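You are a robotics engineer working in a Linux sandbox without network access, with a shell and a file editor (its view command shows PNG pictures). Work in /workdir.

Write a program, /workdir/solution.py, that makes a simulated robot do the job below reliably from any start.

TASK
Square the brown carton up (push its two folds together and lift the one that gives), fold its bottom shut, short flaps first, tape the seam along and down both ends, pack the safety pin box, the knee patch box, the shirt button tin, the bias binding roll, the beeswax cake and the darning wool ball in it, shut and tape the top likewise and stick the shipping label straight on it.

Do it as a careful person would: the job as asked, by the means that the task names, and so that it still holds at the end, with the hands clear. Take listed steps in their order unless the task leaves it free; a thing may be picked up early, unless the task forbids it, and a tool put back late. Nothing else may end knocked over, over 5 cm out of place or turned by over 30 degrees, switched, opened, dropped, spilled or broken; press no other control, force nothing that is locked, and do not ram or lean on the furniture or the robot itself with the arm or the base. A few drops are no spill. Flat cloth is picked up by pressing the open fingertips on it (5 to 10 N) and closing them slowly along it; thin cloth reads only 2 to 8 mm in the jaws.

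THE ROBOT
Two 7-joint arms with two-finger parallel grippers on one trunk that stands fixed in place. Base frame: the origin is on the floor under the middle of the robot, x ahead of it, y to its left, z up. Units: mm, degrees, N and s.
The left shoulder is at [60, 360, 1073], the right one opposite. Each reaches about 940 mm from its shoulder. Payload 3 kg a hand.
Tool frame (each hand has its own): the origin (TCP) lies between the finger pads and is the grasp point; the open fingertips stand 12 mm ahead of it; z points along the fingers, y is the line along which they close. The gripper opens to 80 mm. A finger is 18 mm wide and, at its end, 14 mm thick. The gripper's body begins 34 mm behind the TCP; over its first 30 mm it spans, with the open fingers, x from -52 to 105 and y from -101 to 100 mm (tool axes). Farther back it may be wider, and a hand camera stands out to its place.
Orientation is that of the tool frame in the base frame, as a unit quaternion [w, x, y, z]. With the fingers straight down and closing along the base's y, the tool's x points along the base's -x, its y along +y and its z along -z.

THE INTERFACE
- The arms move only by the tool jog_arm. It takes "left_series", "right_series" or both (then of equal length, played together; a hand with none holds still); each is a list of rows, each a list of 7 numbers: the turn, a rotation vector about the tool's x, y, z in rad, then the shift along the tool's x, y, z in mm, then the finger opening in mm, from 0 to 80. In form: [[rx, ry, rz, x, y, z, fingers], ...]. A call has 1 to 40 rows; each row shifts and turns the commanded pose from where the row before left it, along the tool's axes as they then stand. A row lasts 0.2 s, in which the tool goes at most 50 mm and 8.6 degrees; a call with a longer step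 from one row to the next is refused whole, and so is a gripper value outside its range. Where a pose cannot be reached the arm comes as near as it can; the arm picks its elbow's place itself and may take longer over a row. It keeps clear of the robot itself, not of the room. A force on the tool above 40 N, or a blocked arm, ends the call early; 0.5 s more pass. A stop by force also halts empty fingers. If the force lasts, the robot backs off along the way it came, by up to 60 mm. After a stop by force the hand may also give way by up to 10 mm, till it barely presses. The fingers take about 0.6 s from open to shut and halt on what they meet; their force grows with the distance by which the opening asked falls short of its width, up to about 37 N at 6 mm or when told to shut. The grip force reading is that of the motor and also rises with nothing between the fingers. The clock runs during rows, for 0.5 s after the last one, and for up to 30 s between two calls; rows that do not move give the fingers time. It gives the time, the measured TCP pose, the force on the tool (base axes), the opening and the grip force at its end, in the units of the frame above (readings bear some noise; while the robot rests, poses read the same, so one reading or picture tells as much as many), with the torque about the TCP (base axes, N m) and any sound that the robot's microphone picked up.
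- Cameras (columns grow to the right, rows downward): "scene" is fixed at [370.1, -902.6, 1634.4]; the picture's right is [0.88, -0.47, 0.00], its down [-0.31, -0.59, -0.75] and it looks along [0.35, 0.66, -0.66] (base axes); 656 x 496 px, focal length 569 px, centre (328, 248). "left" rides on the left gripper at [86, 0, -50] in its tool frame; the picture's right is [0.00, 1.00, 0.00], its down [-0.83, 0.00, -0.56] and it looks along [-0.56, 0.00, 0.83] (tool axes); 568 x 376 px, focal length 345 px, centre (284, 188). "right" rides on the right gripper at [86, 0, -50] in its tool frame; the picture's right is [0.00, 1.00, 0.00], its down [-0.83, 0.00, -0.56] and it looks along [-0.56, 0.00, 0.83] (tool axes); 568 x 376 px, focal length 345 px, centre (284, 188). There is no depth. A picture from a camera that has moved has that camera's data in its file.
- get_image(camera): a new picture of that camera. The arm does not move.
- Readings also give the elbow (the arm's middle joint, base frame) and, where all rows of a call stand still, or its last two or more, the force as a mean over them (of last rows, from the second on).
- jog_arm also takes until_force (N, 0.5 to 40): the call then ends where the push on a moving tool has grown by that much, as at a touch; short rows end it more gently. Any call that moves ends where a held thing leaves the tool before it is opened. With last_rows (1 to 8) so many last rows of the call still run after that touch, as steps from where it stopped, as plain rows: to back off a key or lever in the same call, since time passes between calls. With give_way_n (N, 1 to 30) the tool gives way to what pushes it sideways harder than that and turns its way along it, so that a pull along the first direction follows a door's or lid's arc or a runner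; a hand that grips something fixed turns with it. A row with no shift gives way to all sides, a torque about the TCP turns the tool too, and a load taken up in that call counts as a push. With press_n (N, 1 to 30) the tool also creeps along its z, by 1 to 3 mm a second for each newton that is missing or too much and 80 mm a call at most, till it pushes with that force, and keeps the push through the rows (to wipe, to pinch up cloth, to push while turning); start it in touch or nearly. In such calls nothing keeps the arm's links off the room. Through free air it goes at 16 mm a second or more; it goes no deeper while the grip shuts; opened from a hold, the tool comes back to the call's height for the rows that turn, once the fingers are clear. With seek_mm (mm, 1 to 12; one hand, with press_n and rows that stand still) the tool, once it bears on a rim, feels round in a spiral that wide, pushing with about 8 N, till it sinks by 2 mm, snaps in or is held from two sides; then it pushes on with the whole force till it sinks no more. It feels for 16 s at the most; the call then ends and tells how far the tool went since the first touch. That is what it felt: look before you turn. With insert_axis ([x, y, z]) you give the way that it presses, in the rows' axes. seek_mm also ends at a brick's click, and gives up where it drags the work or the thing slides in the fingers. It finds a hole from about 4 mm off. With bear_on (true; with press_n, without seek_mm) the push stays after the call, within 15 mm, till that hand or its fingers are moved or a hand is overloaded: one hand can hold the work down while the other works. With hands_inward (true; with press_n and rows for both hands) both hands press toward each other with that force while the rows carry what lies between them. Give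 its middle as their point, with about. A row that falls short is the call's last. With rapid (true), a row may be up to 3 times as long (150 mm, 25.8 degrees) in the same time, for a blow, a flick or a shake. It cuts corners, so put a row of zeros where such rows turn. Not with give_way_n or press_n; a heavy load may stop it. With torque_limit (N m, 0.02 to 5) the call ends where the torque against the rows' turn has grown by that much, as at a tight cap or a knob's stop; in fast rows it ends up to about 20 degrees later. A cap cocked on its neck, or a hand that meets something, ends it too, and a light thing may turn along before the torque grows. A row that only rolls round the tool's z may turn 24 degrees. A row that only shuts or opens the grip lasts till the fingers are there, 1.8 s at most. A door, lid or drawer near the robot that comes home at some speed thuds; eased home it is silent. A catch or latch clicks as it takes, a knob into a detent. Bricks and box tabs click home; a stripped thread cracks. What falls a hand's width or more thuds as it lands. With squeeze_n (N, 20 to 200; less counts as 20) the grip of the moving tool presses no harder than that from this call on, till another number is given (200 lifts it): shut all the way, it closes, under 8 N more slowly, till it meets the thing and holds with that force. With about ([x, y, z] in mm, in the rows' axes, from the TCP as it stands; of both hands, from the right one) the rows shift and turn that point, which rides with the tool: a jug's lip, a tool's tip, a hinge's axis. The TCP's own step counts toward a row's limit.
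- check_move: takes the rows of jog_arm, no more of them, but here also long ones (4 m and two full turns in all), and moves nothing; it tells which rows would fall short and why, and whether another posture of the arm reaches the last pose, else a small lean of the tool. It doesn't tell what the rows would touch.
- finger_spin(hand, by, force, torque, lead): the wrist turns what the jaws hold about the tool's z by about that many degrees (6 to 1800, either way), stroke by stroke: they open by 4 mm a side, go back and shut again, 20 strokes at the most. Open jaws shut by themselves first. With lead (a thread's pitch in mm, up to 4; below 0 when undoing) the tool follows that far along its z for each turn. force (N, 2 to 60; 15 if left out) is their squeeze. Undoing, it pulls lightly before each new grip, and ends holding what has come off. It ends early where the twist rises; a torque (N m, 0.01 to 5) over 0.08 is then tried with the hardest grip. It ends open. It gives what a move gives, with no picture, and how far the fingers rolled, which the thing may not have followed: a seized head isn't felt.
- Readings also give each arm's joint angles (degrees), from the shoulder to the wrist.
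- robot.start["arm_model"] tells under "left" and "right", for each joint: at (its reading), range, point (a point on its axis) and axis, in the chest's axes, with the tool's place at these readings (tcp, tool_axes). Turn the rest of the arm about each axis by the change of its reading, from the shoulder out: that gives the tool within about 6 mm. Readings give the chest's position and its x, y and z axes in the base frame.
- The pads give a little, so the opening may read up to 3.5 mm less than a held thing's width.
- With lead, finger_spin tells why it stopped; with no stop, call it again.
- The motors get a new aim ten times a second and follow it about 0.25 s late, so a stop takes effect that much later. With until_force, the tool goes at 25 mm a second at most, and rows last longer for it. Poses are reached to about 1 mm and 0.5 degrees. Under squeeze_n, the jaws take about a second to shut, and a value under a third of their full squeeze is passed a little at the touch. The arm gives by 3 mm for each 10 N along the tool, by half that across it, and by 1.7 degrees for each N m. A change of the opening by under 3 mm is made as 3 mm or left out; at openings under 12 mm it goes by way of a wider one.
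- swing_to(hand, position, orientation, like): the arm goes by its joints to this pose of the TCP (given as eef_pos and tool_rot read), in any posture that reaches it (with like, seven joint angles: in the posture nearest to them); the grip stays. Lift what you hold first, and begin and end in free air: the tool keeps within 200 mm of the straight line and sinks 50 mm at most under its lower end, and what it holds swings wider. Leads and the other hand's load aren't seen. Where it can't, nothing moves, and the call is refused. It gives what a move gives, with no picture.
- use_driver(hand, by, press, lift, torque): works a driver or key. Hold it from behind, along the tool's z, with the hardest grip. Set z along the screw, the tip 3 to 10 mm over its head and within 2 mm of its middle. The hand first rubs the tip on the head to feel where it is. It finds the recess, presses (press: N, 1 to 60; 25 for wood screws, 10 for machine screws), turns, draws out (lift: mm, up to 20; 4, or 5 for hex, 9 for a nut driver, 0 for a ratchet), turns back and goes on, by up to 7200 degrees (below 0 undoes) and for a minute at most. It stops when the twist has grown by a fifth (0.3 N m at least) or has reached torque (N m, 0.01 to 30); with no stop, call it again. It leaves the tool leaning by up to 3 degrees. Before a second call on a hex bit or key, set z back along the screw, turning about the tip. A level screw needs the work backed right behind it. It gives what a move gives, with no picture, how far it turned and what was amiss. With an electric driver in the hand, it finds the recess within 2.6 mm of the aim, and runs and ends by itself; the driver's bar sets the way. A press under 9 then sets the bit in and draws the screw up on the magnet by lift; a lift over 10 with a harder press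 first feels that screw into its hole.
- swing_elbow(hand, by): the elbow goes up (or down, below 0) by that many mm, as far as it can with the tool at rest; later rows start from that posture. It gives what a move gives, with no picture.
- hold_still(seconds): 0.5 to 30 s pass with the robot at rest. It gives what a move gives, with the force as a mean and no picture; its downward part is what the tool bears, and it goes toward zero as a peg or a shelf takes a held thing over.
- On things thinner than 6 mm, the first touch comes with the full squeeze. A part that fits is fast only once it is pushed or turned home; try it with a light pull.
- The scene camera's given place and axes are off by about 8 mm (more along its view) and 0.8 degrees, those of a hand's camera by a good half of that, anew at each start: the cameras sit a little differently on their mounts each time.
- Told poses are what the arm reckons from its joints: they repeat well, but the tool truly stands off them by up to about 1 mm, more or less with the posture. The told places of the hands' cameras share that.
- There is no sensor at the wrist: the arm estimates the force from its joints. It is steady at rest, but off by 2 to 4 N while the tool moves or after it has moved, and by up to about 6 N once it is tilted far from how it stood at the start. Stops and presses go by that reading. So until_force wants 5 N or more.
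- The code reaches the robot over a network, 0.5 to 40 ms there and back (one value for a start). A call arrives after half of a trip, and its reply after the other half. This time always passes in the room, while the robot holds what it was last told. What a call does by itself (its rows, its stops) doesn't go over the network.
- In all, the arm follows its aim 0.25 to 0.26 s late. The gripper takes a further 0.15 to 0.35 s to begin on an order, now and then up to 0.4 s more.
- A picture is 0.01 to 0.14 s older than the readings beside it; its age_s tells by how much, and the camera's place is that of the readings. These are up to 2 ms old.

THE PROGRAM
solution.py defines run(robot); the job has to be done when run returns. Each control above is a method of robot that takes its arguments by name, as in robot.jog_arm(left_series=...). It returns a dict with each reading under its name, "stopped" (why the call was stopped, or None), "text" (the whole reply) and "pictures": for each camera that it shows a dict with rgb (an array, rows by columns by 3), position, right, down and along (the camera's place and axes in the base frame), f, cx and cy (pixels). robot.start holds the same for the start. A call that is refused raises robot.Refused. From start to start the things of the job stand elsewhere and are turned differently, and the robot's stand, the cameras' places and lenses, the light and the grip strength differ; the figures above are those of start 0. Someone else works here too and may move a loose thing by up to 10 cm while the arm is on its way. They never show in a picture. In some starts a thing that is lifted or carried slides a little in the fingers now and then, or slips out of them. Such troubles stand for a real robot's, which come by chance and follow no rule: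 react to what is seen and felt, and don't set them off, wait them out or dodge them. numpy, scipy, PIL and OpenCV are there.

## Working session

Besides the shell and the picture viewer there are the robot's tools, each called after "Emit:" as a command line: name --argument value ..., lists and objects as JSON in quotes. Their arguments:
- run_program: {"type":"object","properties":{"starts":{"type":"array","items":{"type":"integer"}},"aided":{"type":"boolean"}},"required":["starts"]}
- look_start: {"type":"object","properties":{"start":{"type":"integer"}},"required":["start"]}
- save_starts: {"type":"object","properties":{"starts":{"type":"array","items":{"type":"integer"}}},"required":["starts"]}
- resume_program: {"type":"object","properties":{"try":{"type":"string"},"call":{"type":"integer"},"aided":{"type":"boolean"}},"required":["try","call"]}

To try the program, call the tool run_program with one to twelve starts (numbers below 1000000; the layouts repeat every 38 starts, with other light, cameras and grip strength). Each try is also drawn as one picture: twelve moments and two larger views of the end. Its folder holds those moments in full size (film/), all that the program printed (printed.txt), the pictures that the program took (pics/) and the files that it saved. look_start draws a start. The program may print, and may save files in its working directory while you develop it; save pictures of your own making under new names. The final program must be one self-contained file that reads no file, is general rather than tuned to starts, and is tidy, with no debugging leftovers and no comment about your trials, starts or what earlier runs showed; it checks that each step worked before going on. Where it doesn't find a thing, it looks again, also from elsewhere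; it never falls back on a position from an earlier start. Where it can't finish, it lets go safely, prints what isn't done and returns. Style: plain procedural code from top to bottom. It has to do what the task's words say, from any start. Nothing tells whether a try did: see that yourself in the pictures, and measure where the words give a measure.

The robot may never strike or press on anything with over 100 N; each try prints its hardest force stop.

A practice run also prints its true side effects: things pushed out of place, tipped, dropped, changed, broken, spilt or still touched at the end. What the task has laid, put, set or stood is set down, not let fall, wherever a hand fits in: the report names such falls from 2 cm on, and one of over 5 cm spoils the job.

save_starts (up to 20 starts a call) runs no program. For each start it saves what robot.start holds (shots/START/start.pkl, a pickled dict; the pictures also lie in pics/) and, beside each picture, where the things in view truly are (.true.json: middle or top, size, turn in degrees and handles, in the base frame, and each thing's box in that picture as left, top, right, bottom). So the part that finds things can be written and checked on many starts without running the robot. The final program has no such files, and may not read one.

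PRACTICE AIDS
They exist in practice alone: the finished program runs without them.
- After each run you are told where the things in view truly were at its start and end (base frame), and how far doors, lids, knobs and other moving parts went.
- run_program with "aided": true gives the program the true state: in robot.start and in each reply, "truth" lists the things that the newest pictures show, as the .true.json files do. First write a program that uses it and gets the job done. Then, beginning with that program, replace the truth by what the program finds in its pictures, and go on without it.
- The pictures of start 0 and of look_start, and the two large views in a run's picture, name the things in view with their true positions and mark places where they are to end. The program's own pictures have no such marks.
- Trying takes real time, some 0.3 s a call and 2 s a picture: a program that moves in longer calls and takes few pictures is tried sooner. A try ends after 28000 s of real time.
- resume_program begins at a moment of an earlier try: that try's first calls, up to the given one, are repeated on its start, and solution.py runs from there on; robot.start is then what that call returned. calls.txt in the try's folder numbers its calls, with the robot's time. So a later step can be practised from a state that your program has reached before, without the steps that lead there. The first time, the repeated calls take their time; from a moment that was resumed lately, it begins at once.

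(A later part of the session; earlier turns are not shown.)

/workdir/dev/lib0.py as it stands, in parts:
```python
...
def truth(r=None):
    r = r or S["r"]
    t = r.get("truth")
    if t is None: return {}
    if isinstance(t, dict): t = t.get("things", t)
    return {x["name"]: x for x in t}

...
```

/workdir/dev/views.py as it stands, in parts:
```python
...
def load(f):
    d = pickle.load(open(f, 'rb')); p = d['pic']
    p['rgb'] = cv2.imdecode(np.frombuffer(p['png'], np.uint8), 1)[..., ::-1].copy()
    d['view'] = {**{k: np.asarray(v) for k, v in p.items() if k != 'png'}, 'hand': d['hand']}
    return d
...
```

```bash
cd /workdir; cat src/b_vision.py src/c_find.py
```

```text
# ---------------------------------------------------------------- shapes, as lists of convex parts

def block(xs, ys, zs):
    return np.array([(x, y, z) for x in xs for y in ys for z in zs], float)


def prism(x, y, radii, zs, corners=24):
    return np.array([(x + r * sin(a), y + r * cos(a), z) for r, z in zip(radii, zs) for a in np.arange(corners) * 360 / corners])


def placed(parts, place):
    """Takes parts from a thing's own axes, with heights over the bench, into the room."""
    return [part @ turn(Z, place[2]).T + vec(place[0], place[1], BENCH) for part in parts]


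def carton_parts(form, shear, flaps):
    """The carton's twelve panels. The flaps at the end that is worked on lean in by their angles: near, right, far, left."""
    side = vec(sin(shear), -cos(shear), 0) * 150.5
    corners = [vec(-75.25, 110, 0), vec(-75.25, -110, 0)]
    corners += [corner + side for corner in corners[::-1]]
    other_end = 0 if form in ("flat", "lying", "sleeve", "bottom up") else 90
    parts = []
    for i, angle in enumerate(flaps):
        a, b = corners[i], corners[(i + 1) % 4]
        run, half = unit(b - a), (46, 42)[i % 2]
        outside = np.cross(run, Z)
        parts.append([end + Z * z + outside * t for end in (a, b) for z in (-half, half) for t in (0, 3.5)])
        for up, bend in ((Z, angle), (-Z, other_end)):
            length, face = up * cos(bend) - outside * sin(bend), outside * cos(bend) + up * sin(bend)
            parts.append([end + up * half + length * r + face * t for end in (a + run * 2.5, b - run * 2.5)
                          for r in (0, 75) for t in (0, 3.5)])
    parts = np.array(parts)
    if form in ("flat", "lying"):
        return parts[..., ::-1] * (-1, 1, 1) + (0, 75, 78.75)
    if form == "on its side":
        return parts[..., ::-1] * (-1, 1, 1) + (0, 0, 78.75)
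    return parts + Z * (121 if other_end == 0 else 49.5)


GUN_ROLL, GUN_ROLLER = prism(36.6, 9.1, (54.8, 54.8), (5, 54)), prism(140.2, -50, (13, 13), (5, 53), 12)
GUN_FRAME = np.vstack([block([127], [-44], (5, 54)), block([70], [52], (5, 54)), block([0], [-39], (0, 5)), block([135], [-49], (0, 5))])
GUN_HANDLE = block((-154, -94, -34), (-29, -7), (11, 47))
THINGS = {   # colour, parts, and the angle after which the thing looks the same again
    "safety pin box": ("red", [block((-31, 31), (-22, 22), (5, 27))], 180),
    "knee patch box": ("green", [block((-33, 33), (-24, 24), (5, 31))], 180),
    "shirt button tin": ("blue", [prism(0, 0, (23.5, 25), (5, 29))], 1),
    "bias binding roll": ("pink", [prism(0, 0, (24, 24.5), (5, 33))], 1),
    "beeswax cake": ("yellow", [prism(0, 0, (24.5, 20.7), (5, 27), 6)], 60),
    "darning wool ball": ("grey", [prism(0, 0, (20, 26.5, 26.5, 20), (5, 15, 27, 37))], 1),
    "tray": ("brown", [block((-150, 150), (-100, 100), (0, 14))], 180),
    "tape gun": ("brown or black", [GUN_ROLL, GUN_ROLLER, GUN_FRAME], 360),
    "label": ("white", [block((-57, 57), (-38, 38), (75, 75.2))], 180),
    "flat carton": ("brown", [block((-121, 121), (-185, 185), (0, 10))], 180),
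}


# ---------------------------------------------------------------- seeing

def photo(hand):
    """A picture from a hand's camera, with a mask for each colour that matters."""
    view = {key: np.asarray(value) for key, value in state["robot"].get_image(camera=hand)["pictures"][hand].items()}
    return coloured({**view, "hand": hand}, gap(hand))


def coloured(view, opening):
    smooth = cv2.GaussianBlur(view["rgb"].astype(np.float32) / 255, (0, 0), 0.7)
    hue, strength, light = cv2.split(cv2.cvtColor(smooth, cv2.COLOR_RGB2HSV))
    hue = (hue + 60) % 360 - 60
    rows, columns = np.indices(hue.shape)
    clear = (rows < 268) | (np.abs(columns - view["cx"]) < opening * 1.7 - 40)

    def tint(low, high, least):
        return (hue > low) & (hue < high) & (strength > least)

    def solid(mask):
        return ndimage.binary_fill_holes(cv2.morphologyEx(mask.astype(np.uint8), cv2.MORPH_CLOSE, np.ones((5, 5))))

    bench = tint(135, 205, 0.09) & clear
    bench_hue, bench_light = (np.median(hue[bench]), np.median(light[bench])) if bench.sum() > 2000 else (170, 0.6)
    light /= bench_light
    brown, dark, white = tint(0, 75, 0.12), (light < 0.45) & clear, solid((strength < 0.15) & (light > 0.95))
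    feeder = ndimage.binary_erosion((light < 0.72) & (strength < 0.28) & clear, iterations=3)
    masks = {"bench": bench, "brown": brown, "dark": dark, "brown or black": brown | dark,
             "red": solid(tint(-8, 14, 0.28)), "pink": solid(tint(-55, 10, 0.13) & (strength < 0.55)),
             "green": solid(ndimage.binary_opening(tint(75, bench_hue - 25, 0.13), np.ones((3, 3)))), "blue": solid(tint(205, 250, 0.3)),
             "yellow": solid(tint(33, 62, 0.64 - (hue - 35) / 60)), "grey": (strength < 0.22) & (light < 1.1), "pale": white,
             "white": ndimage.binary_propagation(white & ndimage.binary_dilation(feeder, iterations=8), mask=white)}
    return {**view, "clear": clear, "masks": {name: mask & clear for name, mask in masks.items()}}


def project(view, points, mount=None):
    """Pixels of points in the room. mount is how far the camera is shifted (mm) and turned (degrees) on its hand."""
    mount = state["mount"][view["hand"]] if mount is None else mount
    seen = (points - view["position"]) @ np.column_stack([view["right"], view["down"], view["along"]]) - mount[:3]
    seen = seen - np.cross(np.radians(mount[3:]), seen)
    return seen[..., :2] / np.maximum(seen[..., 2:], 20) * view["f"] + (view["cx"] - 0.5, view["cy"] - 0.5)


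def read(mask, pixels):
    return ndimage.map_coordinates(mask.astype(np.float32), [pixels[..., 1], pixels[..., 0]], order=1)


def top_view(views, colour, height):
    """A map of the bench at a height: 1 where the pictures show the colour, -1 where they show another, else 0."""
    cells = np.dstack([*np.meshgrid(MAP_X, MAP_Y, indexing="ij"), np.full((len(MAP_X), len(MAP_Y)), BENCH + height)])
    pixels = [project(view, cells) for view in views]
    seen = sum(read(view["clear"], at) for view, at in zip(views, pixels))
    shown = sum(read(view["masks"][colour], at) for view, at in zip(views, pixels))
    return ((2 * shown - seen) / np.maximum(seen, 1)).astype(np.float32)


def likely_places(name, views, near, within):
    """Three places near a point at which a thing's footprint fits its colour, with none of that colour round it."""
    colour, parts, period = THINGS[name]
    chart = top_view(views, colour, parts[0][:, 2].max() - 4)
    chart[MAP_X < state["edge"] - 10] = -1
    half = int(np.linalg.norm(np.vstack(parts)[:, :2], axis=1).max() / CELL) + 6
    yaws, fits = np.arange(0, period, 6), []
    for yaw in yaws:
        inside = np.zeros((2 * half + 1,) * 2, np.uint8)
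        for part in placed(parts, (0, 0, yaw)):
            cv2.fillConvexPoly(inside, cv2.convexHull(np.round(part[:, 1::-1] / CELL + half).astype(np.int32)), 1)
        rim = inside - cv2.erode(inside, np.ones((7, 7)))
        around = cv2.dilate(inside, np.ones((7, 7))) - inside
        pattern = (rim / rim.sum() - around / around.sum()).astype(np.float32)
        fits.append(cv2.filter2D(chart, -1, pattern, borderType=cv2.BORDER_CONSTANT))
    best, places = np.max(fits, axis=0), []
    best[np.hypot(MAP_X[:, None] - near[0], MAP_Y - near[1]) > within] = -9
    for _ in range(3):
        i, j = np.unravel_index(best.argmax(), best.shape)
        places.append(vec(MAP_X[i], MAP_Y[j], yaws[np.argmax([fit[i, j] for fit in fits])]))
        best[np.hypot(MAP_X[:, None] - MAP_X[i], MAP_Y - MAP_Y[j]) < 35] = -9
    return places


def silhouette(view, parts):
    """Points on the outline that the parts make in a picture, as weights of their corners, and the outward normals."""
    pixels = [project(view, part) for part in parts]
    cover = np.zeros(view["clear"].shape, np.uint8)
    first, edges = 0, []
    for corners in pixels:
        hull = cv2.convexHull(corners.astype(np.float32), returnPoints=False).ravel()
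        cv2.fillConvexPoly(cover, np.round(corners[hull] * 16).astype(np.int32), 1, shift=4)
        for a, b in zip(hull, np.roll(hull, -1)):
            step = corners[b] - corners[a]
            count = min(100, round(np.linalg.norm(step) / 5))
            edges += [(first + a, first + b, (k + 0.5) / count, *unit(vec(step[1], -step[0]))) for k in range(count)]
        first += len(corners)
    edges = np.array(edges).reshape(-1, 5)
    weights = np.zeros((len(edges), first))
    for end, share in ((0, 1 - edges[:, 2]), (1, edges[:, 2])):
        weights[np.arange(len(edges)), edges[:, end].astype(int)] = share
    points, normals = project(view, weights @ np.vstack(parts)), edges[:, 3:]
    keep = (read(cover, points + 2.5 * normals) < 0.1) & (read(view["clear"], points) > 0.9)
    return weights[keep], normals[keep], points[keep]


def edge_offsets(view, colour, points, normals, reach):
    """How far along each normal the picture passes from the colour to its background; NaN where it does not."""
    steps = np.arange(-reach - 2, reach + 2.1, 0.5)
    pixels = points[:, None] + normals[:, None] * steps[:, None]
    inside = read(view["masks"][colour], pixels)
    outside = read(view["masks"]["bench"] if "brown" in colour else view["clear"] & ~view["masks"][colour], pixels)
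    border = (outside[:, 4:-5] < 0.5) & (outside[:, 5:-4] >= 0.5) & (inside[:, :-9] > 0.5) & (outside[:, 9:] > 0.5)
    offsets = np.where(border, steps[4:-5] + 0.25, 1e3)
    nearest = offsets[np.arange(len(points)), np.abs(offsets).argmin(axis=1)]
    return np.where(nearest < 1e3, nearest, np.nan)


def fit_shape(shape, colour, guess, spread, views, calibrate=False):
    """Adjusts a shape's numbers till its outline lies on the pictures' edges. Returns them and the share that then does.

    With calibrate, the cameras' mounts are adjusted along with them."""
    count = len(guess)
    start = np.r_[guess, 0, np.zeros(12 * calibrate)]
    spread = np.r_[spread, 0.5, np.tile([3, 3, 3, 0.35, 0.35, 0.35], 2 * calibrate)]
    x = start
    for reach in (30, 20, 12, 6, 3, 3):
        parts, targets, total, close = shape(x[:count]), [], 0, 0
        for view in views:
            weights, normals, points = silhouette(view, parts)
            offsets = edge_offsets(view, colour, points, normals, reach)
            found = np.isfinite(offsets)
            targets.append((view, weights[found], normals[found], points[found] + normals[found] * offsets[found, None]))
            near = np.abs(offsets - x[count]) < 2
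            plain = sum(read(view["masks"]["bench"], points + normals * off) for off in (-4, 4)) > 0.5
            total, close = total + np.sum(near | plain | ("brown" not in colour)), close + near.sum()

        def misses(numbers):
            corners = np.vstack(shape(numbers[:count]))
            mounts = dict(zip(HANDS, numbers[count + 1:].reshape(-1, 6)))
            return np.concatenate([np.sum((project(view, weights @ corners, mounts.get(view["hand"])) - target) * normals, axis=1)
                                   + numbers[count] for view, weights, normals, target in targets])

        for _ in range(3):
            miss = misses(x)
            slope = np.column_stack([(misses(x + step) - miss) * 100 for step in np.diag(spread) / 100])
            trust = 0.25 / (1 + (miss / (reach / 3)) ** 2)
            x = x - spread * np.linalg.solve(slope.T * trust @ slope + np.eye(len(x)), slope.T @ (trust * miss) + (x - start) / spread)
        if calibrate:
            state["mount"] = dict(zip(HANDS, x[count + 1:].reshape(2, 6)))
    return x[:count], close / max(total, 20)


def find_in(name, views, near, within):
    """A thing's place near a point as these pictures show it, or None."""
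    colour, parts, period = THINGS[name]
    fits = [fit_shape(lambda x: placed(parts, x), colour, guess, (10, 10, 8 if period > 1 else 0.01), views)
            for guess in likely_places(name, views, near, within)]
    place, share = max(fits, key=lambda fit: fit[1])
    return vec(*place[:2], wrap(place[2], period)) if share > 0.55 else None


# ---------------------------------------------------------------- finding things

def look_down(hand, x, y):
    swing(hand, viewpoint(vec(np.clip(x, 520, 780), y, BENCH), 480, lean(X, 34, 1)))
    return photo(hand)


def search(name, hand, near, within):
    """Looks for a thing from several places above the bench."""
    for dx, dy in ((0, 0), (-120, 0), (120, 0), (0, 150), (0, -150)):
        place = find_in(name, [look_down(hand, near[0] + dx, near[1] + dy)], near, within)
        if place is not None:
            return place
    raise Trouble(f"the {name} was not found")


def has_moved(name, hand):
    """Finds a thing again, from where the hand is or else from above. Returns whether the hand has to aim anew."""
    before, place = state[name], find_in(name, [photo(hand)], state[name], 125)
    searched = place is None
    if searched:
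        place = search(name, hand, before, 200)
    state[name] = vec(*place[:2], before[2] + wrap(place[2] - before[2], THINGS[name][2]))
    return searched or np.abs(state[name] - before).max() > 15


def still_there(name, hand):
    """Whether a thing, of which the hand's camera may see only a part, is where it was last found."""
    colour, parts, _ = THINGS[name]
    place, share = fit_shape(lambda x: placed(parts, x), colour, state[name], (10, 10, 2), [photo(hand)])
    return share > 0.35 and np.linalg.norm(place[:2] - state[name][:2]) < 8


def bench_edge(views):
    """How far ahead the bench begins."""
    chart = top_view(views, "bench", 0)
    share = (chart > 0).sum(axis=1) / np.maximum((chart != 0).sum(axis=1), 60)
    return MAP_X[np.convolve(share, np.repeat((1, -1), 10), "same")[MAP_X < 660].argmax()]


def slots_first(flat, views):
    """The flat carton's place, turned so that the slots in its upper layer lie left of its middle."""
    def darkness(y):
        lines = [placed([block((*range(-110, -54, 5), *range(55, 111, 5)), [y + off], [11])], flat)[0] for off in range(-8, 9)]
        return max(sum(read(view["masks"]["dark"], project(view, line)).sum() for view in views) for line in lines)

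    return vec(*flat[:2], wrap(flat[2] + (0 if darkness(35) > darkness(-35) else 180)))


def find_flat(near):
    """Looks for the flat carton from above."""
    for dy in (0, -120, 120):
        views = [look_down("right", near[0] + dx, near[1] + dy) for dx in (90, -70)]
        flat = find_in("flat carton", views, near, 250)
        if flat is not None:
            flat, *_, share = fit_carton(slots_first(flat, views), "flat", views)
            if share > 0.8:
                return flat
    raise Trouble("the flat carton was not found")


def calibrate(guess):
    """Looks at the flat carton from six sides to learn how each camera sits on its hand. Returns its place, or None."""
    views = []
    for hand in HANDS:
        state["mount"][hand] = np.zeros(6)
        for R in (lean(X, 34, 1), lean(-Y * SIDE[hand], 10), lean(X, 0)):
            swing(hand, viewpoint(spot(guess, 0, 0, BENCH), 420, R))
            views.append(photo(hand))
        park(hand)
    flat, *_, share = fit_carton(slots_first(fit_carton(guess, "flat", views)[0], views), "flat", views, calibrate=True)
    return flat if share > 0.78 else None


def survey():
    """Finds everything on the bench. Returns the flat carton's place."""
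    views = []
    for hand, ys in (("left", [290]), ("right", [-420, -70])):
        views += [look_down(hand, x, y) for y in ys for x in (760, 560)]
        park(hand)
    state["edge"] = bench_edge(views)

    def locate(name, hand, near, within):
        state[name] = find_in(name, views, near, within)
        if state[name] is None:
            state[name] = search(name, hand, near, within)
            park(hand)
        return state[name]

    for guess in likely_places("flat carton", views, (640, -60), 280):
        flat = calibrate(guess)
        if flat is not None:
            break
    need(flat is not None, "the flat carton was not found")
    locate("tape gun", "right", (660, -370), 300)
    locate("label", "right", (600, -530), 300)
    tray = locate("tray", "left", (700, 280), 350)
    for name in ITEMS:
        locate(name, "left", tray, 170)
    return flat


def fit_carton(place, form, views, calibrate=False):
    """The carton's place, its walls' angle, its flaps' angles, and the share of its outline that fits the pictures."""
    shear, give = {"flat": (2, 0.5), "lying": (32, 12), "sleeve": (32, 12)}.get(form, (90, 2))
    flaps, flap_give = {"open": (state["flaps"], 15), "bottom up": (88, 4), "shut": (88, 4)}.get(form, (0, 3))
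    x, share = fit_shape(lambda x: placed(carton_parts(form, x[3], x[4:]), x), "brown", np.r_[place, shear, np.zeros(4) + flaps],
                         (12, 12, 6, give, *[flap_give] * 4), views, calibrate)
    return x[:3], x[3], x[4:], share


def find_carton(form, views):
    """Finds the carton near its last place and keeps what was seen. Returns whether it has this form."""
    fit = fit_carton(state["box"], form, views)
    if fit[3] < 0.8:
        others = [fit_carton(state["box"] + (dx, dy, 0), form, views) for dx in range(-90, 91, 45) for dy in range(-90, 91, 45)]
        fit = fit_carton(max(others, key=lambda other: other[3])[0], form, views)
    if fit[3] > 0.6:
        state["box"], state["shear"] = fit[:2]
        state["flaps"] = fit[2] if form == "open" else state["flaps"]
    return fit[3] > 0.6


def views_of_carton(hands, height, back=0):
    """Pictures of the carton from two sides: from both hands, or from the right one while the left one holds it."""
    middle = spot(state["box"], 0, 0, BENCH + height)
    lookouts = [("right", 95), ("right", 50)] if len(hands) == 1 else [("left", -50), ("right", 50)]
    views = []
    for hand, yaw in sorted(lookouts, key=lambda lookout: SIDE[lookout[0]] * aim(lookout[0])[0][1]):
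        swing(hand, viewpoint(middle - Y * 60 * (state["shear"] < 60), 430 + back, lean(heading(yaw), 10)))
        views += [photo(hand)] if len(hands) == 1 else []
    return views or [photo(hand) for hand in hands]


def look_at_carton(form, hands=HANDS):
    """Checks that the carton has this form, if need be with a second look from farther off. Returns its place."""
    height = 100 if form in ("sleeve", "bottom up") else 50
    need(any(find_carton(form, views_of_carton(hands, height, back)) for back in (0, 70)), f"the carton was not found {form}")
    return state["box"]
```

```bash
cd /workdir; cat src/dev_log.py src/dev_run.py mk.sh b.sh ex.sh l.sh; cat dev/ed.py; ls runs | tail -40; nproc
```

```text
# ======== dev only
import pickle, os
def log(*a):
    with open("log.txt", "a") as f: print(*a, file=f)
DEV = {"n": 0, "views": [], "truth": {}, "marks": {}}
def _truth(r):
    t = r.get("truth") or []
    if isinstance(t, dict): t = t.get("things", t)
    return {x["name"]: x for x in t}
def _carton(T):
    c = T.get("brown carton"); s = f" C{[round(v) for v in c['centre']]}/{c['yaw']:.0f}/{c['tilt']} " if c else " "
    for n, t in sorted(T.items()):
        if "now" in t and "carton" in n and 3 < abs(t["now"]) and abs(t["now"] - 90) > 3: s += "".join(w[0] for w in n.split()[2:]).upper().replace("F", "F") + ("k" if "back" in n else "") + f"={t['now']:.0f} "
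    s = "" if s == DEV.get("said") else DEV.update(said=s) or s
    return s + "".join(DEV.pop("moved", []))
class Spy:
    def __init__(self, robot): self.r = robot; self.start = robot.start; self.Refused = robot.Refused; DEV["truth"].update(_truth(robot.start))
    def __getattr__(self, name):
        def call(**kw):
            import sys
            f = sys._getframe(1); who = []
            while f:
                if f.f_code.co_name not in ("move", "swing", "swing_straight", "fingers", "photo", "<lambda>", "<listcomp>"): who.append(f"{f.f_code.co_name}:{f.f_lineno}")
                f = f.f_back
            try: r = getattr(self.r, name)(**kw)
            except self.Refused as err:
                log(f"[{DEV['n']}] {who[0]} {name} REFUSED {str(err)[:300]}"); raise
            DEV["n"] += 1; T = _truth(r)
            for n_, t_ in T.items():
                o_ = DEV["truth"].get(n_)
                if o_ and not any(w in n_ for w in ("carton", "repair", "pattern", "spool", "button ") if n_ != "shirt button tin") and "centre" in t_ and np.linalg.norm(np.subtract(o_["centre"], t_["centre"])) > 2.5 and not (t_["centre"][2] > 975 and o_["centre"][2] > 935):
                    DEV.setdefault("moved", []).append(f" <{n_.split()[-2]} {[round(v) for v in t_['centre']]}/{t_.get('yaw', 0):.0f}/{t_.get('tilt')}>")
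            DEV["truth"].update(T); DEV["last"] = T
            if name == "get_image":
                pic = dict(r["pictures"][kw["camera"]]); pic["png"] = cv2.imencode(".png", np.asarray(pic.pop("rgb"))[..., ::-1])[1].tobytes()
                rd = {k: v for k, v in r.items() if k not in ("pictures", "truth")}
                os.makedirs("views", exist_ok=True)
                pickle.dump(dict(pic=pic, hand=kw["camera"], truth=T, known=dict(DEV["truth"]), reading=rd, who=who[:4], n=DEV["n"]), open(f"views/{DEV['n']:03d}.pkl", "wb"))
                log(f"[{DEV['n']}] {who[0]} photo {kw['camera']}" + _carton(T)); return r
            if name == "check_move": return r
            s = f"[{DEV['n']}] {who[0]} {name[:3]} t={r['time_s']:.0f}"
            for h in HANDS:
                p = r[h + "_eef_pos"]; F = r[h + "_ft_force"]
                if h + "_series" in kw or kw.get("hand") == h or np.linalg.norm(F) > 5.5:
                    s += f" |{h[0]} {p[0]:.0f},{p[1]:.0f},{p[2]:.1f} F={F[0]:.1f},{F[1]:.1f},{F[2]:.1f} g={r[h + '_finger_gap']}"
            for h in HANDS:
                q = np.array(r[h + "_joint angles"]); lo, hi = state["model"][h]["range"].T; sl = np.minimum(q - lo, hi - q)
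                if sl.min() < 9 and h + "_series" in kw: s += f" TIGHT {h[0]} j{sl.argmin() + 1}={q[sl.argmin()]:.0f}"
            if name == "swing_to": s += " q=" + ",".join(f"{v:.0f}" for v in r[kw["hand"] + "_joint angles"])
            for l in r["text"].split("\n"):
                k = l.split(":")[0]
                if not (k.startswith(("left_", "right_", "chest", "time_s", "stops so far")) or "joints allow" in k): s += " <" + l[:200].split("; the commanded pose")[0] + ">"
            log(s + (_carton(T) if T else "")); return r
        return call
def run(robot):
    import base64, time
    robot = Spy(robot); first = 0
    if RESUME:
        first, saved, DEV["n"], DEV["truth"] = pickle.loads(base64.b64decode(RESUME))
        state.update(saved, robot=robot, reading=robot.start); state["aim"] = saved["aim"]
    else: begin(robot)
    try:
        for i, (what, step) in enumerate(STEPS):
            if i < first or i > LAST: continue
            pickle.dump((i, {k: v for k, v in state.items() if k not in ("robot", "reading")}, DEV["n"], DEV["truth"]), open(f"step{i}.pkl", "wb"))
            log(f"==== {i} {what} call {DEV['n']} cpu {time.process_time():.0f}", np.round(state.get("box", 0), 1)); do(step)
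        print("ALL DONE")
    except (Trouble, robot.Refused) as t:
        import traceback; log("TROUBLE", t, [f"{f.name}:{f.lineno}" for f in traceback.extract_tb(t.__traceback__)][1:-1]); print("TROUBLE in", what, t)
        for c in ("scene", "left", "right"): robot.get_image(camera=c)
    pickle.dump(DEV["truth"], open("truth.pkl", "wb"))
_fit_carton = fit_carton
def fit_carton(place, form, views, calibrate=False):
    import sys
    out = _fit_carton(place, form, views, calibrate)
    if "dx" not in sys._getframe(1).f_locals: log("   fit", form, np.round(place, 1), "->", np.round(out[0], 1), f"shear {out[1]:.1f} share {out[3]:.2f}", np.round(out[2]))
    return out
_find_in = find_in
def find_in(name, views, near, within):
    out = _find_in(name, views, near, within); t = DEV["truth"].get({"tray": "order tray", "tape gun": "teal tape gun", "label": "shipping label"}.get(name, name))
    log("   find", name, None if out is None else np.round(out, 1), "true", t and (t["centre"], t["yaw"])); return out
_back_off = back_off
def back_off(hand):
    log("   BACK OFF", hand); return _back_off(hand)
#!/bin/bash
# usage: mk.sh [LAST] [RUNDIR STEP]
cd /workdir
python3 - "$@" <<'P'
import sys, base64, pickle
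a = sys.argv[1:]; last = int(a[0]) if a else 99; res = None
if len(a) > 1:
    raw = open(f"runs/{a[1]}/step{a[2]}.pkl", "rb").read(); res = base64.b64encode(raw).decode(); print("resume", a[1], "call", pickle.loads(raw)[2])
open("src/dev_cfg.py", "w").write(f"\nLAST = {last}\nRESUME = {res!r}\n")
P
./b.sh a_core.py b_vision.py c_find.py d_job.py dev_log.py dev_cfg.py dev_run.py
#!/bin/bash
cd /workdir/src; cat "$@" > /workdir/solution.py; python3 -m py_compile /workdir/solution.py && echo built
#!/bin/bash
# usage: ex.sh FILE RUNDIR STEP CALL   (FILE in dev/, defines experiment())
cd /workdir; ./mk.sh 99 $2 $3 >/dev/null
cat dev/$1 >> solution.py
cat >> solution.py <<P

STEPS = [("x", lambda: None)] * $3 + [("experiment", lambda: (DEV.update(n=$4), state.update(aim={h: pose(h) for h in HANDS}), experiment()))]
P
python3 -m py_compile solution.py
#!/bin/bash
# usage: l.sh RUN [first] [last] [width]
cd /workdir; d=$(ls -d runs/$1 | tail -1)
awk -v a=${2:-0} -v b=${3:-99999} '{ if (match($0, /^\[[0-9]+\]/)) n = substr($0, 2, RLENGTH - 2) + 0; if (n >= a && n <= b) print }' $d/log.txt | sed 's/ jog t=/ /; s/ swi t=/ SW /; s/ BWk=178//; s/heard: //; s/\(rip, \)\{2,\}/rip+ /' | grep -v "run:[0-9]* photo" | cut -c1-${4:-190}
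A, B, C, D, L = ['/workdir/src/' + f for f in ('a_core.py', 'b_vision.py', 'c_find.py', 'd_job.py', 'dev_log.py')]
def sub(path, old, new):
    s = open(path).read(); assert s.count(old) == 1, (path, old, s.count(old)); open(path, 'w').write(s.replace(old, new))
def func(path, name, new):
    """replace a whole top-level function"""
    import re
    s = open(path).read(); m = re.search(rf"^def {name}\(.*?(?=^\S|\Z)", s, re.S | re.M); assert m, name
    tail = m.group(0)[len(m.group(0).rstrip()):]
    open(path, 'w').write(s[:m.start()] + (new.strip() + tail if new.strip() else "") + s[m.end():])
066_start8
066_start9
067_start8
068_start8
069_start8
070_start8
071_start8
072_start8
073_start8
074_start8
075_start8
076_start8
077_start8
078_start8
079_start1
079_start2
079_start5
079_start9
080_start0
080_start1
080_start16
080_start2
080_start3
080_start34
080_start5
080_start9
081_start1
082_start1
083_start0
083_start11
083_start16
083_start17
083_start2
083_start22
083_start24
083_start3
083_start31
083_start33
083_start5
083_start9
2
```

```bash
cd /workdir; ./l.sh 083_start24 28 60 220; ls runs/083_start24 runs/083_start24/film runs/083_start24/views; echo; ./l.sh 083_start9 378 420 220
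```

```text
[28] park:300 SW 52 |r 419,-430,1230.7 F=-0.3,1.0,0.3 g=80.0 q=-11,-34,-0,128,0,86,-11 C[680, 0, 882]/-74/0 
   fit flat [700. -76.  18.] -> [699.6 -71.1  15.7] shear 2.5 share 0.65 [0. 1. 2. 4.]
   fit flat [699.6 -71.1  15.7] -> [701.1 -72.   15.9] shear 1.9 share 0.96 [1. 1. 1. 0.]
   find tape gun [ 717.4 -381.2    3.4] true ([717.0, -382.0, 909.0], 3.0)
   find label [ 671.1 -534.4   -1.3] true ([670.0, -535.0, 955.0], -91.0)
   find tray [723.8 332.6 -25.5] true ([724.0, 332.0, 887.0], 154.0)
   find safety pin box [826.9 334.2 -21.7] true ([827.0, 334.0, 896.0], 158.0)
   find knee patch box [743.8 374.3 -29.7] true ([744.0, 374.0, 898.0], 150.0)
   find shirt button tin [660.2 414.2  -0. ] true ([661.0, 414.0, 897.0], 158.0)
   find bias binding roll [787.8 250.6   0. ] true ([787.0, 251.0, 899.0], 150.0)
   find beeswax cake [704.4 290.3 -22. ] true ([704.0, 291.0, 896.0], 158.0)
   find darning wool ball [621.5 330.2   0. ] true ([621.0, 331.0, 901.0], 150.0)
==== 1 squaring the carton up call 28 cpu 8 [701.1 -72.   15.9]
[29] square_up:795 SW 60 |r 758,-272,1063.5 F=-1.5,0.8,0.2 g=80.0 q=8,28,1,80,-7,71,-95 C[680, 0, 882]/-74/0 
[30] square_up:796 SW 62 |l 644,129,1061.0 F=-1.6,1.0,-0.3 g=80.0 q=18,12,2,106,7,58,-58
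[31] square_up:797 photo left
[32] square_up:797 photo right
   fit flat [701.1 -72.   15.9] -> [701.6 -72.8  16.1] shear 1.5 share 0.99 [ 0.  2. -0. -1.]
[33] push_folds:781 64 |l 644,126,930.6 F=0.3,-0.9,-1.2 g=40.0 |r 758,-270,933.0 F=-0.4,-0.2,-0.2 g=40.0 C[680, 0, 882]/-74/0 
[34] push_folds:782 66 |l 644,125,893.3 F=-1.0,0.2,-1.1 g=40.0 |r 758,-267,894.1 F=-0.1,-0.6,1.3 g=40.0
[35] push_folds:783 68 |l 648,115,894.2 F=-2.0,5.2,-1.4 g=40.0 |r 755,-258,904.0 F=1.6,-5.4,-1.2 g=40.0 C[680, -1, 885]/-74/2 
[36] push_folds:784 69 |l 649,114,894.4 F=-7.0,16.5,1.3 g=40.0 |r 754,-259,904.5 F=5.6,-16.9,-0.3 g=40.0 C[681, -1, 885]/-74/2 
[37] push_folds:785 72 |l 647,117,894.2 F=-2.8,5.1,-1.2 g=40.0 |r 754,-253,937.1 F=1.1,-5.6,-0.6 g=40.0 C[679, 2, 894]/-74/6 
[38] push_folds:786 76 |l 664,72,893.3 F=-1.6,-0.6,-2.1 g=40.0 |r 761,-280,1014.6 F=-1.2,-0.8,0.4 g=40.0 <stopped in row 15 (left hand): the force on the tool passed its limit at 43 N (the readings are from after the sto
TROUBLE a move was stopped: stopped in row 15 (left hand): the force on the tool passed its limit at 43 N (the readings are from after the stop); the commanded pose is now the measured one ['do:1382', 'open_sleeve:1296',
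runs/083_start24:
calls.txt
film
film.png
log.txt
pics
printed.txt
solution.py
step0.pkl
step1.pkl
truth.pkl
views

runs/083_start24/film:
00_0s.png
01_5s.png
02_12s.png
03_24s.png
04_32s.png
05_38s.png
06_45s.png
07_51s.png
08_60s.png
09_72s.png
10_76s.png
11_76s.png

runs/083_start24/views:
002.pkl
004.pkl
007.pkl
009.pkl
011.pkl
013.pkl
016.pkl
018.pkl
020.pkl
023.pkl
025.pkl
027.pkl
031.pkl
032.pkl
039.pkl
040.pkl
041.pkl

[378] put_gun_back:1057 808 |r 499,-449,923.6 F=-1.5,-1.8,-1.9 g=21.9 <tape [547, -436, 909]/-5/0>
[379] put_gun_back:1058 810 |r 499,-449,923.6 F=-1.2,-1.7,-0.7 g=50.0
[380] put_gun_back:1060 812 |r 499,-449,1172.0 F=0.8,-1.2,-0.7 g=50.0
==== 14 labelling call 380 cpu 41 [593.5 -13.5   6.7]
[381] views_of_carton:660 SW 814 |r 460,-171,1203.9 F=0.6,1.0,-0.5 g=50.0 q=23,-27,1,128,5,70,-28
[382] views_of_carton:660 SW 817 |l 461,145,1203.6 F=-0.2,0.3,0.3 g=20.1 q=27,-25,0,127,4,69,-25
[383] views_of_carton:662 photo left
[384] views_of_carton:662 photo right
   fit shut [593.5 -13.5   6.7] -> [592.9 -12.8   6.5] shear 89.9 share 0.91 [88. 88. 88. 88.]
[385] park:300 SW 820 |l 420,430,1229.6 F=-0.6,-0.1,0.7 g=20.1 q=-10,-34,-1,128,-0,86,-11
[386] take_label:1248 SW 824 |r 505,-599,1130.9 F=0.8,1.1,-1.6 g=50.0 q=-24,-19,-4,137,-3,43,-175
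[387] has_moved:549 photo right
   find label [ 505.1 -598.9  -30.1] true ([506.0, -598.0, 955.0], -120.0)
[388] take_label:1255 SW 831 |r 430,-555,1085.8 F=-0.6,-0.4,1.0 g=50.0 q=-37,-34,-1,158,67,44,22
[389] take_label:1256 833 |r 434,-558,969.6 F=-2.7,2.5,0.9 g=35.9
[390] take_label:1257 834 |r 461,-573,962.3 F=-1.2,2.2,1.6 g=35.9
[391] take_label:1258 836 |r 460,-573,969.0 F=-4.7,4.2,18.8 g=5.5 <shipping [507, -598, 961]/-120/0>
   BACK OFF left
[392] back_off:305 838 |l 420,431,1229.4 F=0.1,-1.0,-0.8 g=32.1 |r 460,-573,969.4 F=-4.3,5.1,19.4 g=5.3
   BACK OFF right
[393] back_off:305 840 |r 461,-573,968.8 F=-1.9,-0.9,-0.3 g=30.0 <shipping [506, -598, 955]/-120/0>
[394] back_off:309 843 |r 377,-563,1160.2 F=-0.6,0.3,0.2 g=30.0
[395] views_of_carton:660 SW 845 |l 460,145,1203.4 F=-0.5,2.5,-2.9 g=32.1 q=27,-25,-0,127,4,68,-25
[396] views_of_carton:660 SW 848 |r 460,-171,1203.3 F=0.0,1.6,0.8 g=30.0 q=23,-27,0,129,5,69,-28
[397] views_of_carton:662 photo left
[398] views_of_carton:662 photo right
   fit shut [592.9 -12.8   6.5] -> [592.9 -12.7   6.5] shear 89.7 share 0.90 [88. 86. 88. 88.]
[399] park:300 SW 850 |l 420,431,1229.9 F=-0.6,0.3,1.2 g=32.1 q=-10,-34,-1,128,-0,86,-11
[400] take_label:1248 SW 854 |r 505,-600,1131.0 F=-0.5,1.0,-0.5 g=30.0 q=-24,-19,-4,137,-3,43,-176
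[401] has_moved:549 photo right
   find label [ 504.9 -598.8  -30.2] true ([506.0, -598.0, 955.0], -120.0)
[402] take_label:1255 SW 861 |r 430,-555,1085.1 F=-1.4,-0.8,1.0 g=30.0 q=-37,-34,-1,159,68,43,22
[403] take_label:1256 863 |r 434,-557,969.7 F=-2.5,0.0,-0.4 g=36.1
[404] take_label:1257 865 |r 461,-573,962.0 F=-1.3,0.0,2.1 g=36.1
[405] take_label:1258 866 |r 460,-573,969.1 F=-4.9,4.7,17.3 g=5.3 <shipping [507, -598, 961]/-120/0>
   BACK OFF left
[406] back_off:305 868 |l 420,431,1230.1 F=-0.5,-0.2,-2.5 g=44.1 |r 460,-573,969.2 F=-4.3,4.9,18.0 g=5.3
   BACK OFF right
[407] back_off:305 870 |r 460,-573,968.6 F=-1.8,-1.1,1.5 g=30.2 <shipping [506, -598, 955]/-120/0>
[408] back_off:309 873 |r 377,-562,1160.2 F=-1.6,0.1,-0.4 g=30.2
[409] views_of_carton:660 SW 876 |l 460,146,1204.1 F=-0.5,2.8,-0.9 g=44.1 q=27,-25,-0,127,4,69,-24
[410] views_of_carton:660 SW 878 |r 460,-171,1203.9 F=-0.7,0.3,-0.3 g=30.2 q=23,-27,1,129,5,69,-28
[411] views_of_carton:662 photo left
[412] views_of_carton:662 photo right
   fit shut [592.9 -12.7   6.5] -> [592.7 -12.5   6.5] shear 89.8 share 0.89 [88. 88. 89. 88.]
[413] park:300 SW 882 |l 421,430,1229.8 F=0.4,-0.2,-1.4 g=44.1 q=-10,-34,-0,128,-0,86,-11
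[414] take_label:1248 SW 886 |r 505,-599,1130.3 F=1.1,1.1,-1.3 g=30.2 q=-24,-19,-4,137,-3,43,-176
[415] has_moved:549 photo right
   find label [ 504.9 -598.9  -29.9] true ([506.0, -598.0, 955.0], -120.0)
[416] take_label:1255 SW 893 |r 429,-556,1085.2 F=-1.7,1.1,0.9 g=30.2 q=-38,-34,-0,158,68,44,22
[417] take_label:1256 894 |r 434,-558,969.8 F=-0.6,-0.2,1.3 g=36.3
[418] take_label:1257 896 |r 460,-573,962.9 F=-3.3,0.7,2.5 g=36.3
[419] take_label:1258 897 |r 460,-573,969.1 F=-6.6,2.3,17.5 g=5.3 <shipping [507, -598, 961]/-120/0>
   BACK OFF left
[420] back_off:305 899 |l 420,430,1229.9 F=0.1,0.2,-0.5 g=56.0 |r 460,-573,969.5 F=-6.0,2.0,18.6 g=5.1
   BACK OFF right
```

```bash
cd /workdir; ./l.sh 083_start16 373 430 220; echo; ./l.sh 083_start22 369 420 220; echo; ./l.sh 083_start2 371 420 220
```

```text
[373] put_gun_back:1060 778 |r 550,-439,1171.4 F=2.0,-0.5,-1.5 g=49.9
==== 14 labelling call 373 cpu 39 [593.1 -16.2   6.7]
[374] views_of_carton:660 SW 780 |r 461,-174,1203.1 F=0.4,0.1,-1.7 g=49.9 q=23,-27,0,129,5,69,-29
[375] views_of_carton:660 SW 783 |l 460,142,1203.9 F=0.3,-1.5,-0.1 g=20.0 q=27,-25,0,127,4,68,-24
[376] views_of_carton:662 photo left
[377] views_of_carton:662 photo right
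   fit shut [593.1 -16.2   6.7] -> [593.2 -22.1   6.1] shear 90.6 share 0.83 [90. 88. 88. 88.]
[378] park:300 SW 785 |l 420,430,1229.7 F=0.2,-1.0,0.0 g=20.0 q=-11,-34,-0,128,-0,86,-11
[379] take_label:1248 SW 790 |r 585,-605,1130.6 F=1.2,-0.6,-2.1 g=49.9 q=58,33,-101,114,54,73,96
[380] has_moved:549 photo right
   find label [ 584.6 -606.8   24.5] true ([585.0, -606.0, 955.0], -65.0)
[381] take_label:1255 SW 794 |r 506,-642,1084.6 F=0.8,0.8,-3.5 g=49.9 q=-45,10,-3,108,43,93,-6
[382] take_label:1256 796 |r 510,-640,969.6 F=0.6,0.2,-3.4 g=35.9
[383] take_label:1257 797 |r 538,-628,962.5 F=0.4,0.1,-3.9 g=35.9
[384] take_label:1258 799 |r 538,-628,970.9 F=-3.5,2.4,15.4 g=3.7 <shipping [587, -605, 963]/-65/0>
   BACK OFF left
[385] back_off:305 801 |l 420,430,1229.9 F=1.2,-1.2,0.1 g=32.2 |r 539,-628,971.4 F=-3.4,3.1,16.8 g=3.5
   BACK OFF right
[386] back_off:305 803 |r 541,-627,974.9 F=0.7,0.2,-3.9 g=30.4 <shipping [586, -606, 959]/-65/0>
[387] back_off:309 806 |r 485,-652,1160.5 F=1.9,0.7,-4.5 g=30.4 <shipping [585, -606, 955]/-65/0>
[388] views_of_carton:660 SW 809 |l 460,137,1203.2 F=1.4,-2.3,0.6 g=32.2 q=27,-24,1,127,4,68,-23
[389] views_of_carton:660 SW 812 |r 461,-180,1202.9 F=0.5,-1.5,-1.4 g=30.4 q=22,-27,0,129,5,70,-29
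[390] views_of_carton:662 photo left
[391] views_of_carton:662 photo right
   fit shut [593.2 -22.1   6.1] -> [593.  -22.4   6.1] shear 90.8 share 0.84 [90. 88. 90. 88.]
[392] park:300 SW 814 |l 420,430,1230.4 F=-1.1,-3.0,-0.4 g=32.2 q=-10,-34,-0,128,-0,86,-11
[393] take_label:1248 SW 820 |r 585,-607,1130.0 F=1.2,0.6,-1.5 g=30.4 q=57,33,-101,114,54,73,96
[394] has_moved:549 photo right
   find label [ 584.6 -606.7   24.5] true ([585.0, -606.0, 955.0], -65.0)
[395] take_label:1255 SW 824 |r 505,-644,1085.2 F=2.0,1.3,-4.1 g=30.4 q=-44,10,-4,108,43,93,-6
[396] take_label:1256 826 |r 510,-641,969.5 F=1.6,0.5,-2.6 g=36.3
[397] take_label:1257 828 |r 538,-628,962.0 F=0.4,0.8,-4.2 g=36.3
[398] take_label:1258 829 |r 538,-628,970.2 F=-4.0,4.1,14.9 g=4.1 <shipping [587, -605, 962]/-65/0>
   BACK OFF left
[399] back_off:305 831 |l 420,430,1230.3 F=-1.4,-1.5,-0.4 g=44.2 |r 539,-628,970.6 F=-2.8,3.8,15.8 g=3.7
   BACK OFF right
[400] back_off:305 834 |r 541,-627,976.1 F=1.2,0.3,-4.6 g=30.4 <shipping [586, -606, 959]/-65/0>
[401] back_off:309 837 |r 485,-654,1159.9 F=1.1,1.1,-4.6 g=30.4 <shipping [585, -606, 955]/-65/0>
[402] views_of_carton:660 SW 840 |l 460,136,1203.4 F=0.1,0.9,-2.5 g=44.2 q=27,-24,1,126,4,69,-24
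[403] views_of_carton:660 SW 842 |r 460,-181,1203.8 F=0.0,-1.0,-1.7 g=30.4 q=22,-28,0,129,5,70,-29
[404] views_of_carton:662 photo left
[405] views_of_carton:662 photo right
   fit shut [593.  -22.4   6.1] -> [593.3 -22.9   6.3] shear 91.2 share 0.82 [90. 88. 90. 87.]
[406] park:300 SW 845 |l 420,430,1229.8 F=-1.0,-0.7,-0.6 g=44.2 q=-10,-34,-0,128,-0,86,-11
[407] take_label:1248 SW 850 |r 585,-607,1131.0 F=1.5,0.1,-1.4 g=30.4 q=57,33,-101,113,54,73,95
[408] has_moved:549 photo right
   find label [ 584.4 -606.7   24.5] true ([585.0, -606.0, 955.0], -65.0)
[409] take_label:1255 SW 855 |r 505,-643,1085.5 F=1.7,0.5,-3.7 g=30.4 q=-44,10,-4,109,43,93,-6
[410] take_label:1256 856 |r 510,-641,968.9 F=0.4,0.6,-4.0 g=36.3
[411] take_label:1257 858 |r 538,-627,962.1 F=0.6,-0.1,-4.1 g=36.3
[412] take_label:1258 859 |r 538,-628,970.1 F=-2.6,2.8,14.1 g=4.1 <shipping [587, -605, 962]/-65/0>
   BACK OFF left
[413] back_off:305 862 |l 420,430,1229.6 F=0.8,0.2,-0.5 g=56.1 |r 538,-628,970.5 F=-1.8,2.4,15.2 g=3.9
   BACK OFF right
[414] back_off:305 864 |r 540,-626,976.1 F=1.7,0.0,-4.8 g=30.4 <right hand out of reach, approached as far as the arm can: row 1 (row 1: the arm can't take that pose from this posture; short by 0.0 mm and 3.0 degrees)> <
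TROUBLE a pose was out of reach ['do:1386', 'back_off:1500', 'back_off:305', 'fingers:219', 'move:214']

[369] put_gun_back:1060 767 |r 579,-500,1172.1 F=-1.5,0.2,-0.6 g=50.0
==== 14 labelling call 369 cpu 35 [ 5.947e+02 -9.270e+01 -2.000e-01]
[370] views_of_carton:660 SW 771 |l 462,65,1203.8 F=-2.3,1.6,-2.5 g=20.0 q=35,-17,1,120,3,68,-15
[371] views_of_carton:660 SW 772 |r 462,-251,1203.9 F=-0.6,-0.5,-0.7 g=50.0 q=12,-31,0,132,6,71,-39
[372] views_of_carton:662 photo left
[373] views_of_carton:662 photo right
   fit shut [ 5.947e+02 -9.270e+01 -2.000e-01] -> [ 5.938e+02 -9.270e+01 -4.000e-01] shear 89.7 share 0.87 [88. 88. 90. 88.]
[374] park:300 SW 775 |l 420,429,1230.4 F=-0.4,2.4,-2.1 g=20.0 q=-10,-34,-0,128,-0,86,-11
[375] take_label:1248 SW 779 |r 511,-639,1130.2 F=-0.7,-0.2,-0.2 g=50.0 q=-28,-15,-5,132,4,43,-194
[376] has_moved:549 photo right
   find label [ 509.2 -638.2  -21.1] true ([510.0, -637.0, 955.0], -111.0)
[377] take_label:1255 SW 785 |r 428,-608,1085.2 F=1.1,-0.3,-1.0 g=50.0 q=-49,-23,0,148,62,58,12
[378] take_label:1256 787 |r 434,-609,968.9 F=0.1,-2.0,-2.0 g=36.0
[379] take_label:1257 789 |r 462,-619,962.5 F=1.0,-1.3,-0.9 g=36.0
[380] take_label:1258 790 |r 464,-620,973.0 F=5.0,1.2,23.2 g=1.8 <shipping [513, -638, 965]/-111/0>
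[381] take_label:1260 791 |r 463,-620,976.6 F=3.2,-0.6,1.6 g=0.5 <shipping [507, -636, 974]/-111/37>
[382] take_label:1261 793 |r 447,-614,1005.6 F=0.7,0.3,-3.1 g=0.5
[383] take_label:1262 795 |r 456,-618,1155.9 F=-0.1,-3.4,-2.7 g=0.5
[384] stick_label:1275 SW 797 |r 593,-152,1134.9 F=0.5,-1.3,1.3 g=0.5 q=4,22,1,88,49,109,-15
[385] stick_label:1276 798 |r 594,-113,1094.4 F=-0.3,0.2,1.4 g=0.5
[386] stick_label:1277 802 |r 595,-135,1009.3 F=-0.8,-0.4,1.6 g=0.5
[387] stick_label:1278 SW 806 |l 594,31,1152.8 F=-2.0,-0.7,-2.3 g=20.0 q=17,5,9,104,25,62,-74
[388] stick_label:1279 808 |l 594,-31,996.4 F=-1.2,0.7,-2.1 g=30.0
[389] stick_label:1280 810 |l 594,-31,989.6 F=-5.2,2.5,13.8 g=30.0
[390] stick_label:1281 812 |l 594,-31,989.6 F=-5.2,2.4,14.2 g=30.0 |r 594,-135,1009.1 F=0.7,-0.5,2.9 g=16.5
[391] stick_label:1282 814 |l 594,-31,989.6 F=-5.4,2.7,14.3 g=30.0 |r 594,-167,1009.2 F=0.1,-0.6,1.0 g=16.5
[392] stick_label:1283 817 |l 594,-31,989.6 F=-4.9,2.7,13.7 g=30.0 |r 512,-342,1146.6 F=0.7,-2.8,1.2 g=16.5
[393] stick_label:1284 826 |l 594,-87,997.8 F=-0.3,1.3,-1.8 g=30.0
[394] stick_label:1284 831 |l 594,-129,998.1 F=0.3,1.3,-1.4 g=30.0
[395] stick_label:1285 833 |l 594,22,1182.5 F=0.6,1.4,-1.5 g=30.0
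[396] views_of_carton:660 SW 836 |l 461,66,1204.0 F=-0.3,0.3,-2.0 g=30.0 q=34,-18,1,121,3,67,-16
[397] views_of_carton:660 SW 838 |r 461,-251,1203.6 F=-0.9,-0.2,0.0 g=16.5 q=12,-31,0,132,7,71,-39
[398] views_of_carton:662 photo left
[399] views_of_carton:662 photo right
TROUBLE the label is not on the carton ['do:1382', 'label_top:1365']

[371] put_gun_back:1060 788 |r 517,-386,1172.2 F=1.2,1.9,-0.7 g=50.0
==== 14 labelling call 371 cpu 39 [594.2 -10.9   8. ]
[372] views_of_carton:660 SW 790 |r 462,-170,1203.4 F=0.0,0.4,1.2 g=50.0 q=23,-27,0,129,5,69,-28
[373] views_of_carton:660 SW 792 |l 461,148,1203.2 F=-1.8,-0.8,0.4 g=20.0 q=26,-25,1,127,5,68,-25
[374] views_of_carton:662 photo left
[375] views_of_carton:662 photo right
   fit shut [594.2 -10.9   8. ] -> [593.1 -14.9   7.2] shear 89.9 share 0.91 [88. 88. 89. 88.]
[376] park:300 SW 795 |l 420,430,1229.8 F=0.1,0.0,1.6 g=20.0 q=-10,-34,-0,128,-0,86,-11
[377] take_label:1248 SW 800 |r 485,-510,1130.6 F=-0.6,0.4,2.2 g=50.0 q=19,-36,-37,144,-21,48,-184
[378] has_moved:549 photo right
   find label [ 485.1 -509.2   -0. ] true ([484.0, -510.0, 955.0], -90.0)
[379] take_label:1255 SW 807 |r 398,-509,1084.5 F=-1.3,0.1,0.0 g=50.0 q=-44,-32,-2,154,54,72,6
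[380] take_label:1256 808 |r 404,-509,969.3 F=1.0,3.5,0.8 g=35.9
[381] take_label:1257 810 |r 434,-510,962.8 F=0.0,0.1,1.6 g=35.9
[382] take_label:1258 812 |r 436,-510,972.3 F=1.8,3.5,27.4 g=1.9 <shipping [486, -510, 965]/-90/0>
[383] take_label:1260 813 |r 435,-510,975.6 F=-0.9,2.3,3.5 g=0.4 <shipping [484, -510, 967]/-90/1>
[384] take_label:1261 814 |r 419,-510,1005.1 F=-0.4,1.9,-1.0 g=0.4
[385] take_label:1262 816 |r 428,-510,1155.6 F=-0.9,2.1,-0.7 g=0.4
[386] stick_label:1275 SW 819 |r 601,-75,1134.6 F=-1.2,-2.0,0.3 g=0.4 q=12,30,-0,76,50,112,-12
[387] stick_label:1276 821 |r 596,-35,1094.7 F=0.1,-1.4,-1.9 g=0.4
[388] stick_label:1277 825 |r 599,-57,1009.4 F=2.5,-0.4,-0.9 g=0.4 C[670, -9, 927]/-83/90  <pin [632, -13, 894]/7/0> <patch [563, -22, 896]/-173/0> <button [632, -13, 917]/4/0> <binding [564, -22, 923]/165/0> <beeswax [5
[389] stick_label:1278 SW 828 |l 577,107,1152.6 F=-0.1,-1.0,0.8 g=20.0 q=15,-4,5,116,26,59,-74 C[669, -8, 927]/-83/90 
[390] stick_label:1279 830 |l 586,46,995.7 F=2.1,-0.7,0.1 g=30.0
[391] stick_label:1280 831 |l 586,46,989.2 F=-2.0,-0.8,13.6 g=30.0
[392] stick_label:1281 833 |l 586,46,989.2 F=-1.8,-0.8,13.7 g=30.0 |r 598,-57,1009.3 F=0.9,0.2,-0.7 g=16.3
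[393] stick_label:1282 835 |l 586,46,989.2 F=-2.0,-0.3,13.8 g=30.0 |r 602,-89,1009.5 F=0.5,-0.4,1.1 g=16.3 <shipping [594, -20, 975]/7/0>
[394] stick_label:1283 839 |l 586,46,989.2 F=-1.4,-1.0,13.2 g=30.0 |r 546,-272,1145.2 F=-0.5,0.8,-2.1 g=16.3
[395] stick_label:1284 848 |l 593,-9,997.8 F=-0.7,0.8,-2.9 g=30.0
[396] stick_label:1284 854 |l 598,-51,998.3 F=-1.1,-3.0,-2.1 g=30.0
[397] stick_label:1285 855 |l 579,98,1181.7 F=-0.9,-2.3,-1.3 g=30.0
[398] views_of_carton:660 SW 857 |l 460,144,1203.2 F=-0.2,-0.9,-0.3 g=30.0 q=27,-25,0,127,4,68,-24
[399] views_of_carton:660 SW 860 |r 460,-172,1203.1 F=0.6,-0.6,0.3 g=16.3 q=22,-27,1,129,5,69,-28
[400] views_of_carton:662 photo left
[401] views_of_carton:662 photo right
[402] park:300 SW 862 |l 420,430,1230.3 F=0.1,0.1,0.8 g=30.0 q=-10,-34,-1,128,-0,86,-11
[403] park:300 SW 864 |r 420,-430,1230.3 F=1.6,-0.2,2.6 g=16.3 q=-11,-34,0,128,0,86,-11
```

```bash
cd /workdir; python3 - <<'P'
import pickle
T=pickle.load(open('runs/083_start9/truth.pkl','rb'))
for k,v in T.items():
    if 'label' in k or 'feeder' in k: print(k,v)
P
cat dev/views.py; ls runs/083_start9/film; python3 dev/views.py 083_start9 1 2 387
```

```text
shipping label {'name': 'shipping label', 'centre': [505.0, -598.0, 955.0], 'size': [76.0, 114.0, 0.0], 'yaw': -119.0, 'tilt': 0, 'foot_top_z': [955.0, 956.0]}
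label feeder {'name': 'label feeder', 'centre': [529.0, -611.0, 917.0], 'size': [120.0, 118.0, 75.0], 'yaw': -120.0, 'tilt': 0, 'foot_top_z': [880.0, 955.0]}
import pickle, glob, sys, cv2, numpy as np
def load(f):
    d = pickle.load(open(f, 'rb')); p = d['pic']
    p['rgb'] = cv2.imdecode(np.frombuffer(p['png'], np.uint8), 1)[..., ::-1].copy()
    d['view'] = {**{k: np.asarray(v) for k, v in p.items() if k != 'png'}, 'hand': d['hand']}
    return d
def sheet(ims, cols=3, scale=1.0, path='/tmp/m.png'):
    h, w = int(376 * scale), int(568 * scale)
    ims = [cv2.resize(i, (w, h), interpolation=cv2.INTER_AREA) for i in ims]
    ims += [np.zeros_like(ims[0])] * (-len(ims) % cols)
    cv2.imwrite(path, np.vstack([np.hstack(ims[i:i + cols]) for i in range(0, len(ims), cols)])[..., ::-1])
if __name__ == '__main__':
    run = glob.glob(f'/workdir/runs/{sys.argv[1]}*')[0]; want = [int(v) for v in sys.argv[4:]]
    ds = [load(f) for f in sorted(glob.glob(run + '/views/*.pkl')) if not want or int(f[-7:-4]) in want]
    sheet([cv2.putText(d['view']['rgb'].copy(), str(d['n']), (5, 25), 0, .8, (255, 0, 255), 2) for d in ds], int(sys.argv[2]), float(sys.argv[3]))
00_0s.png
01_38s.png
02_73s.png
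03_119s.png
04_170s.png
05_247s.png
06_309s.png
07_438s.png
08_605s.png
09_798s.png
10_893s.png
11_962s.png
```

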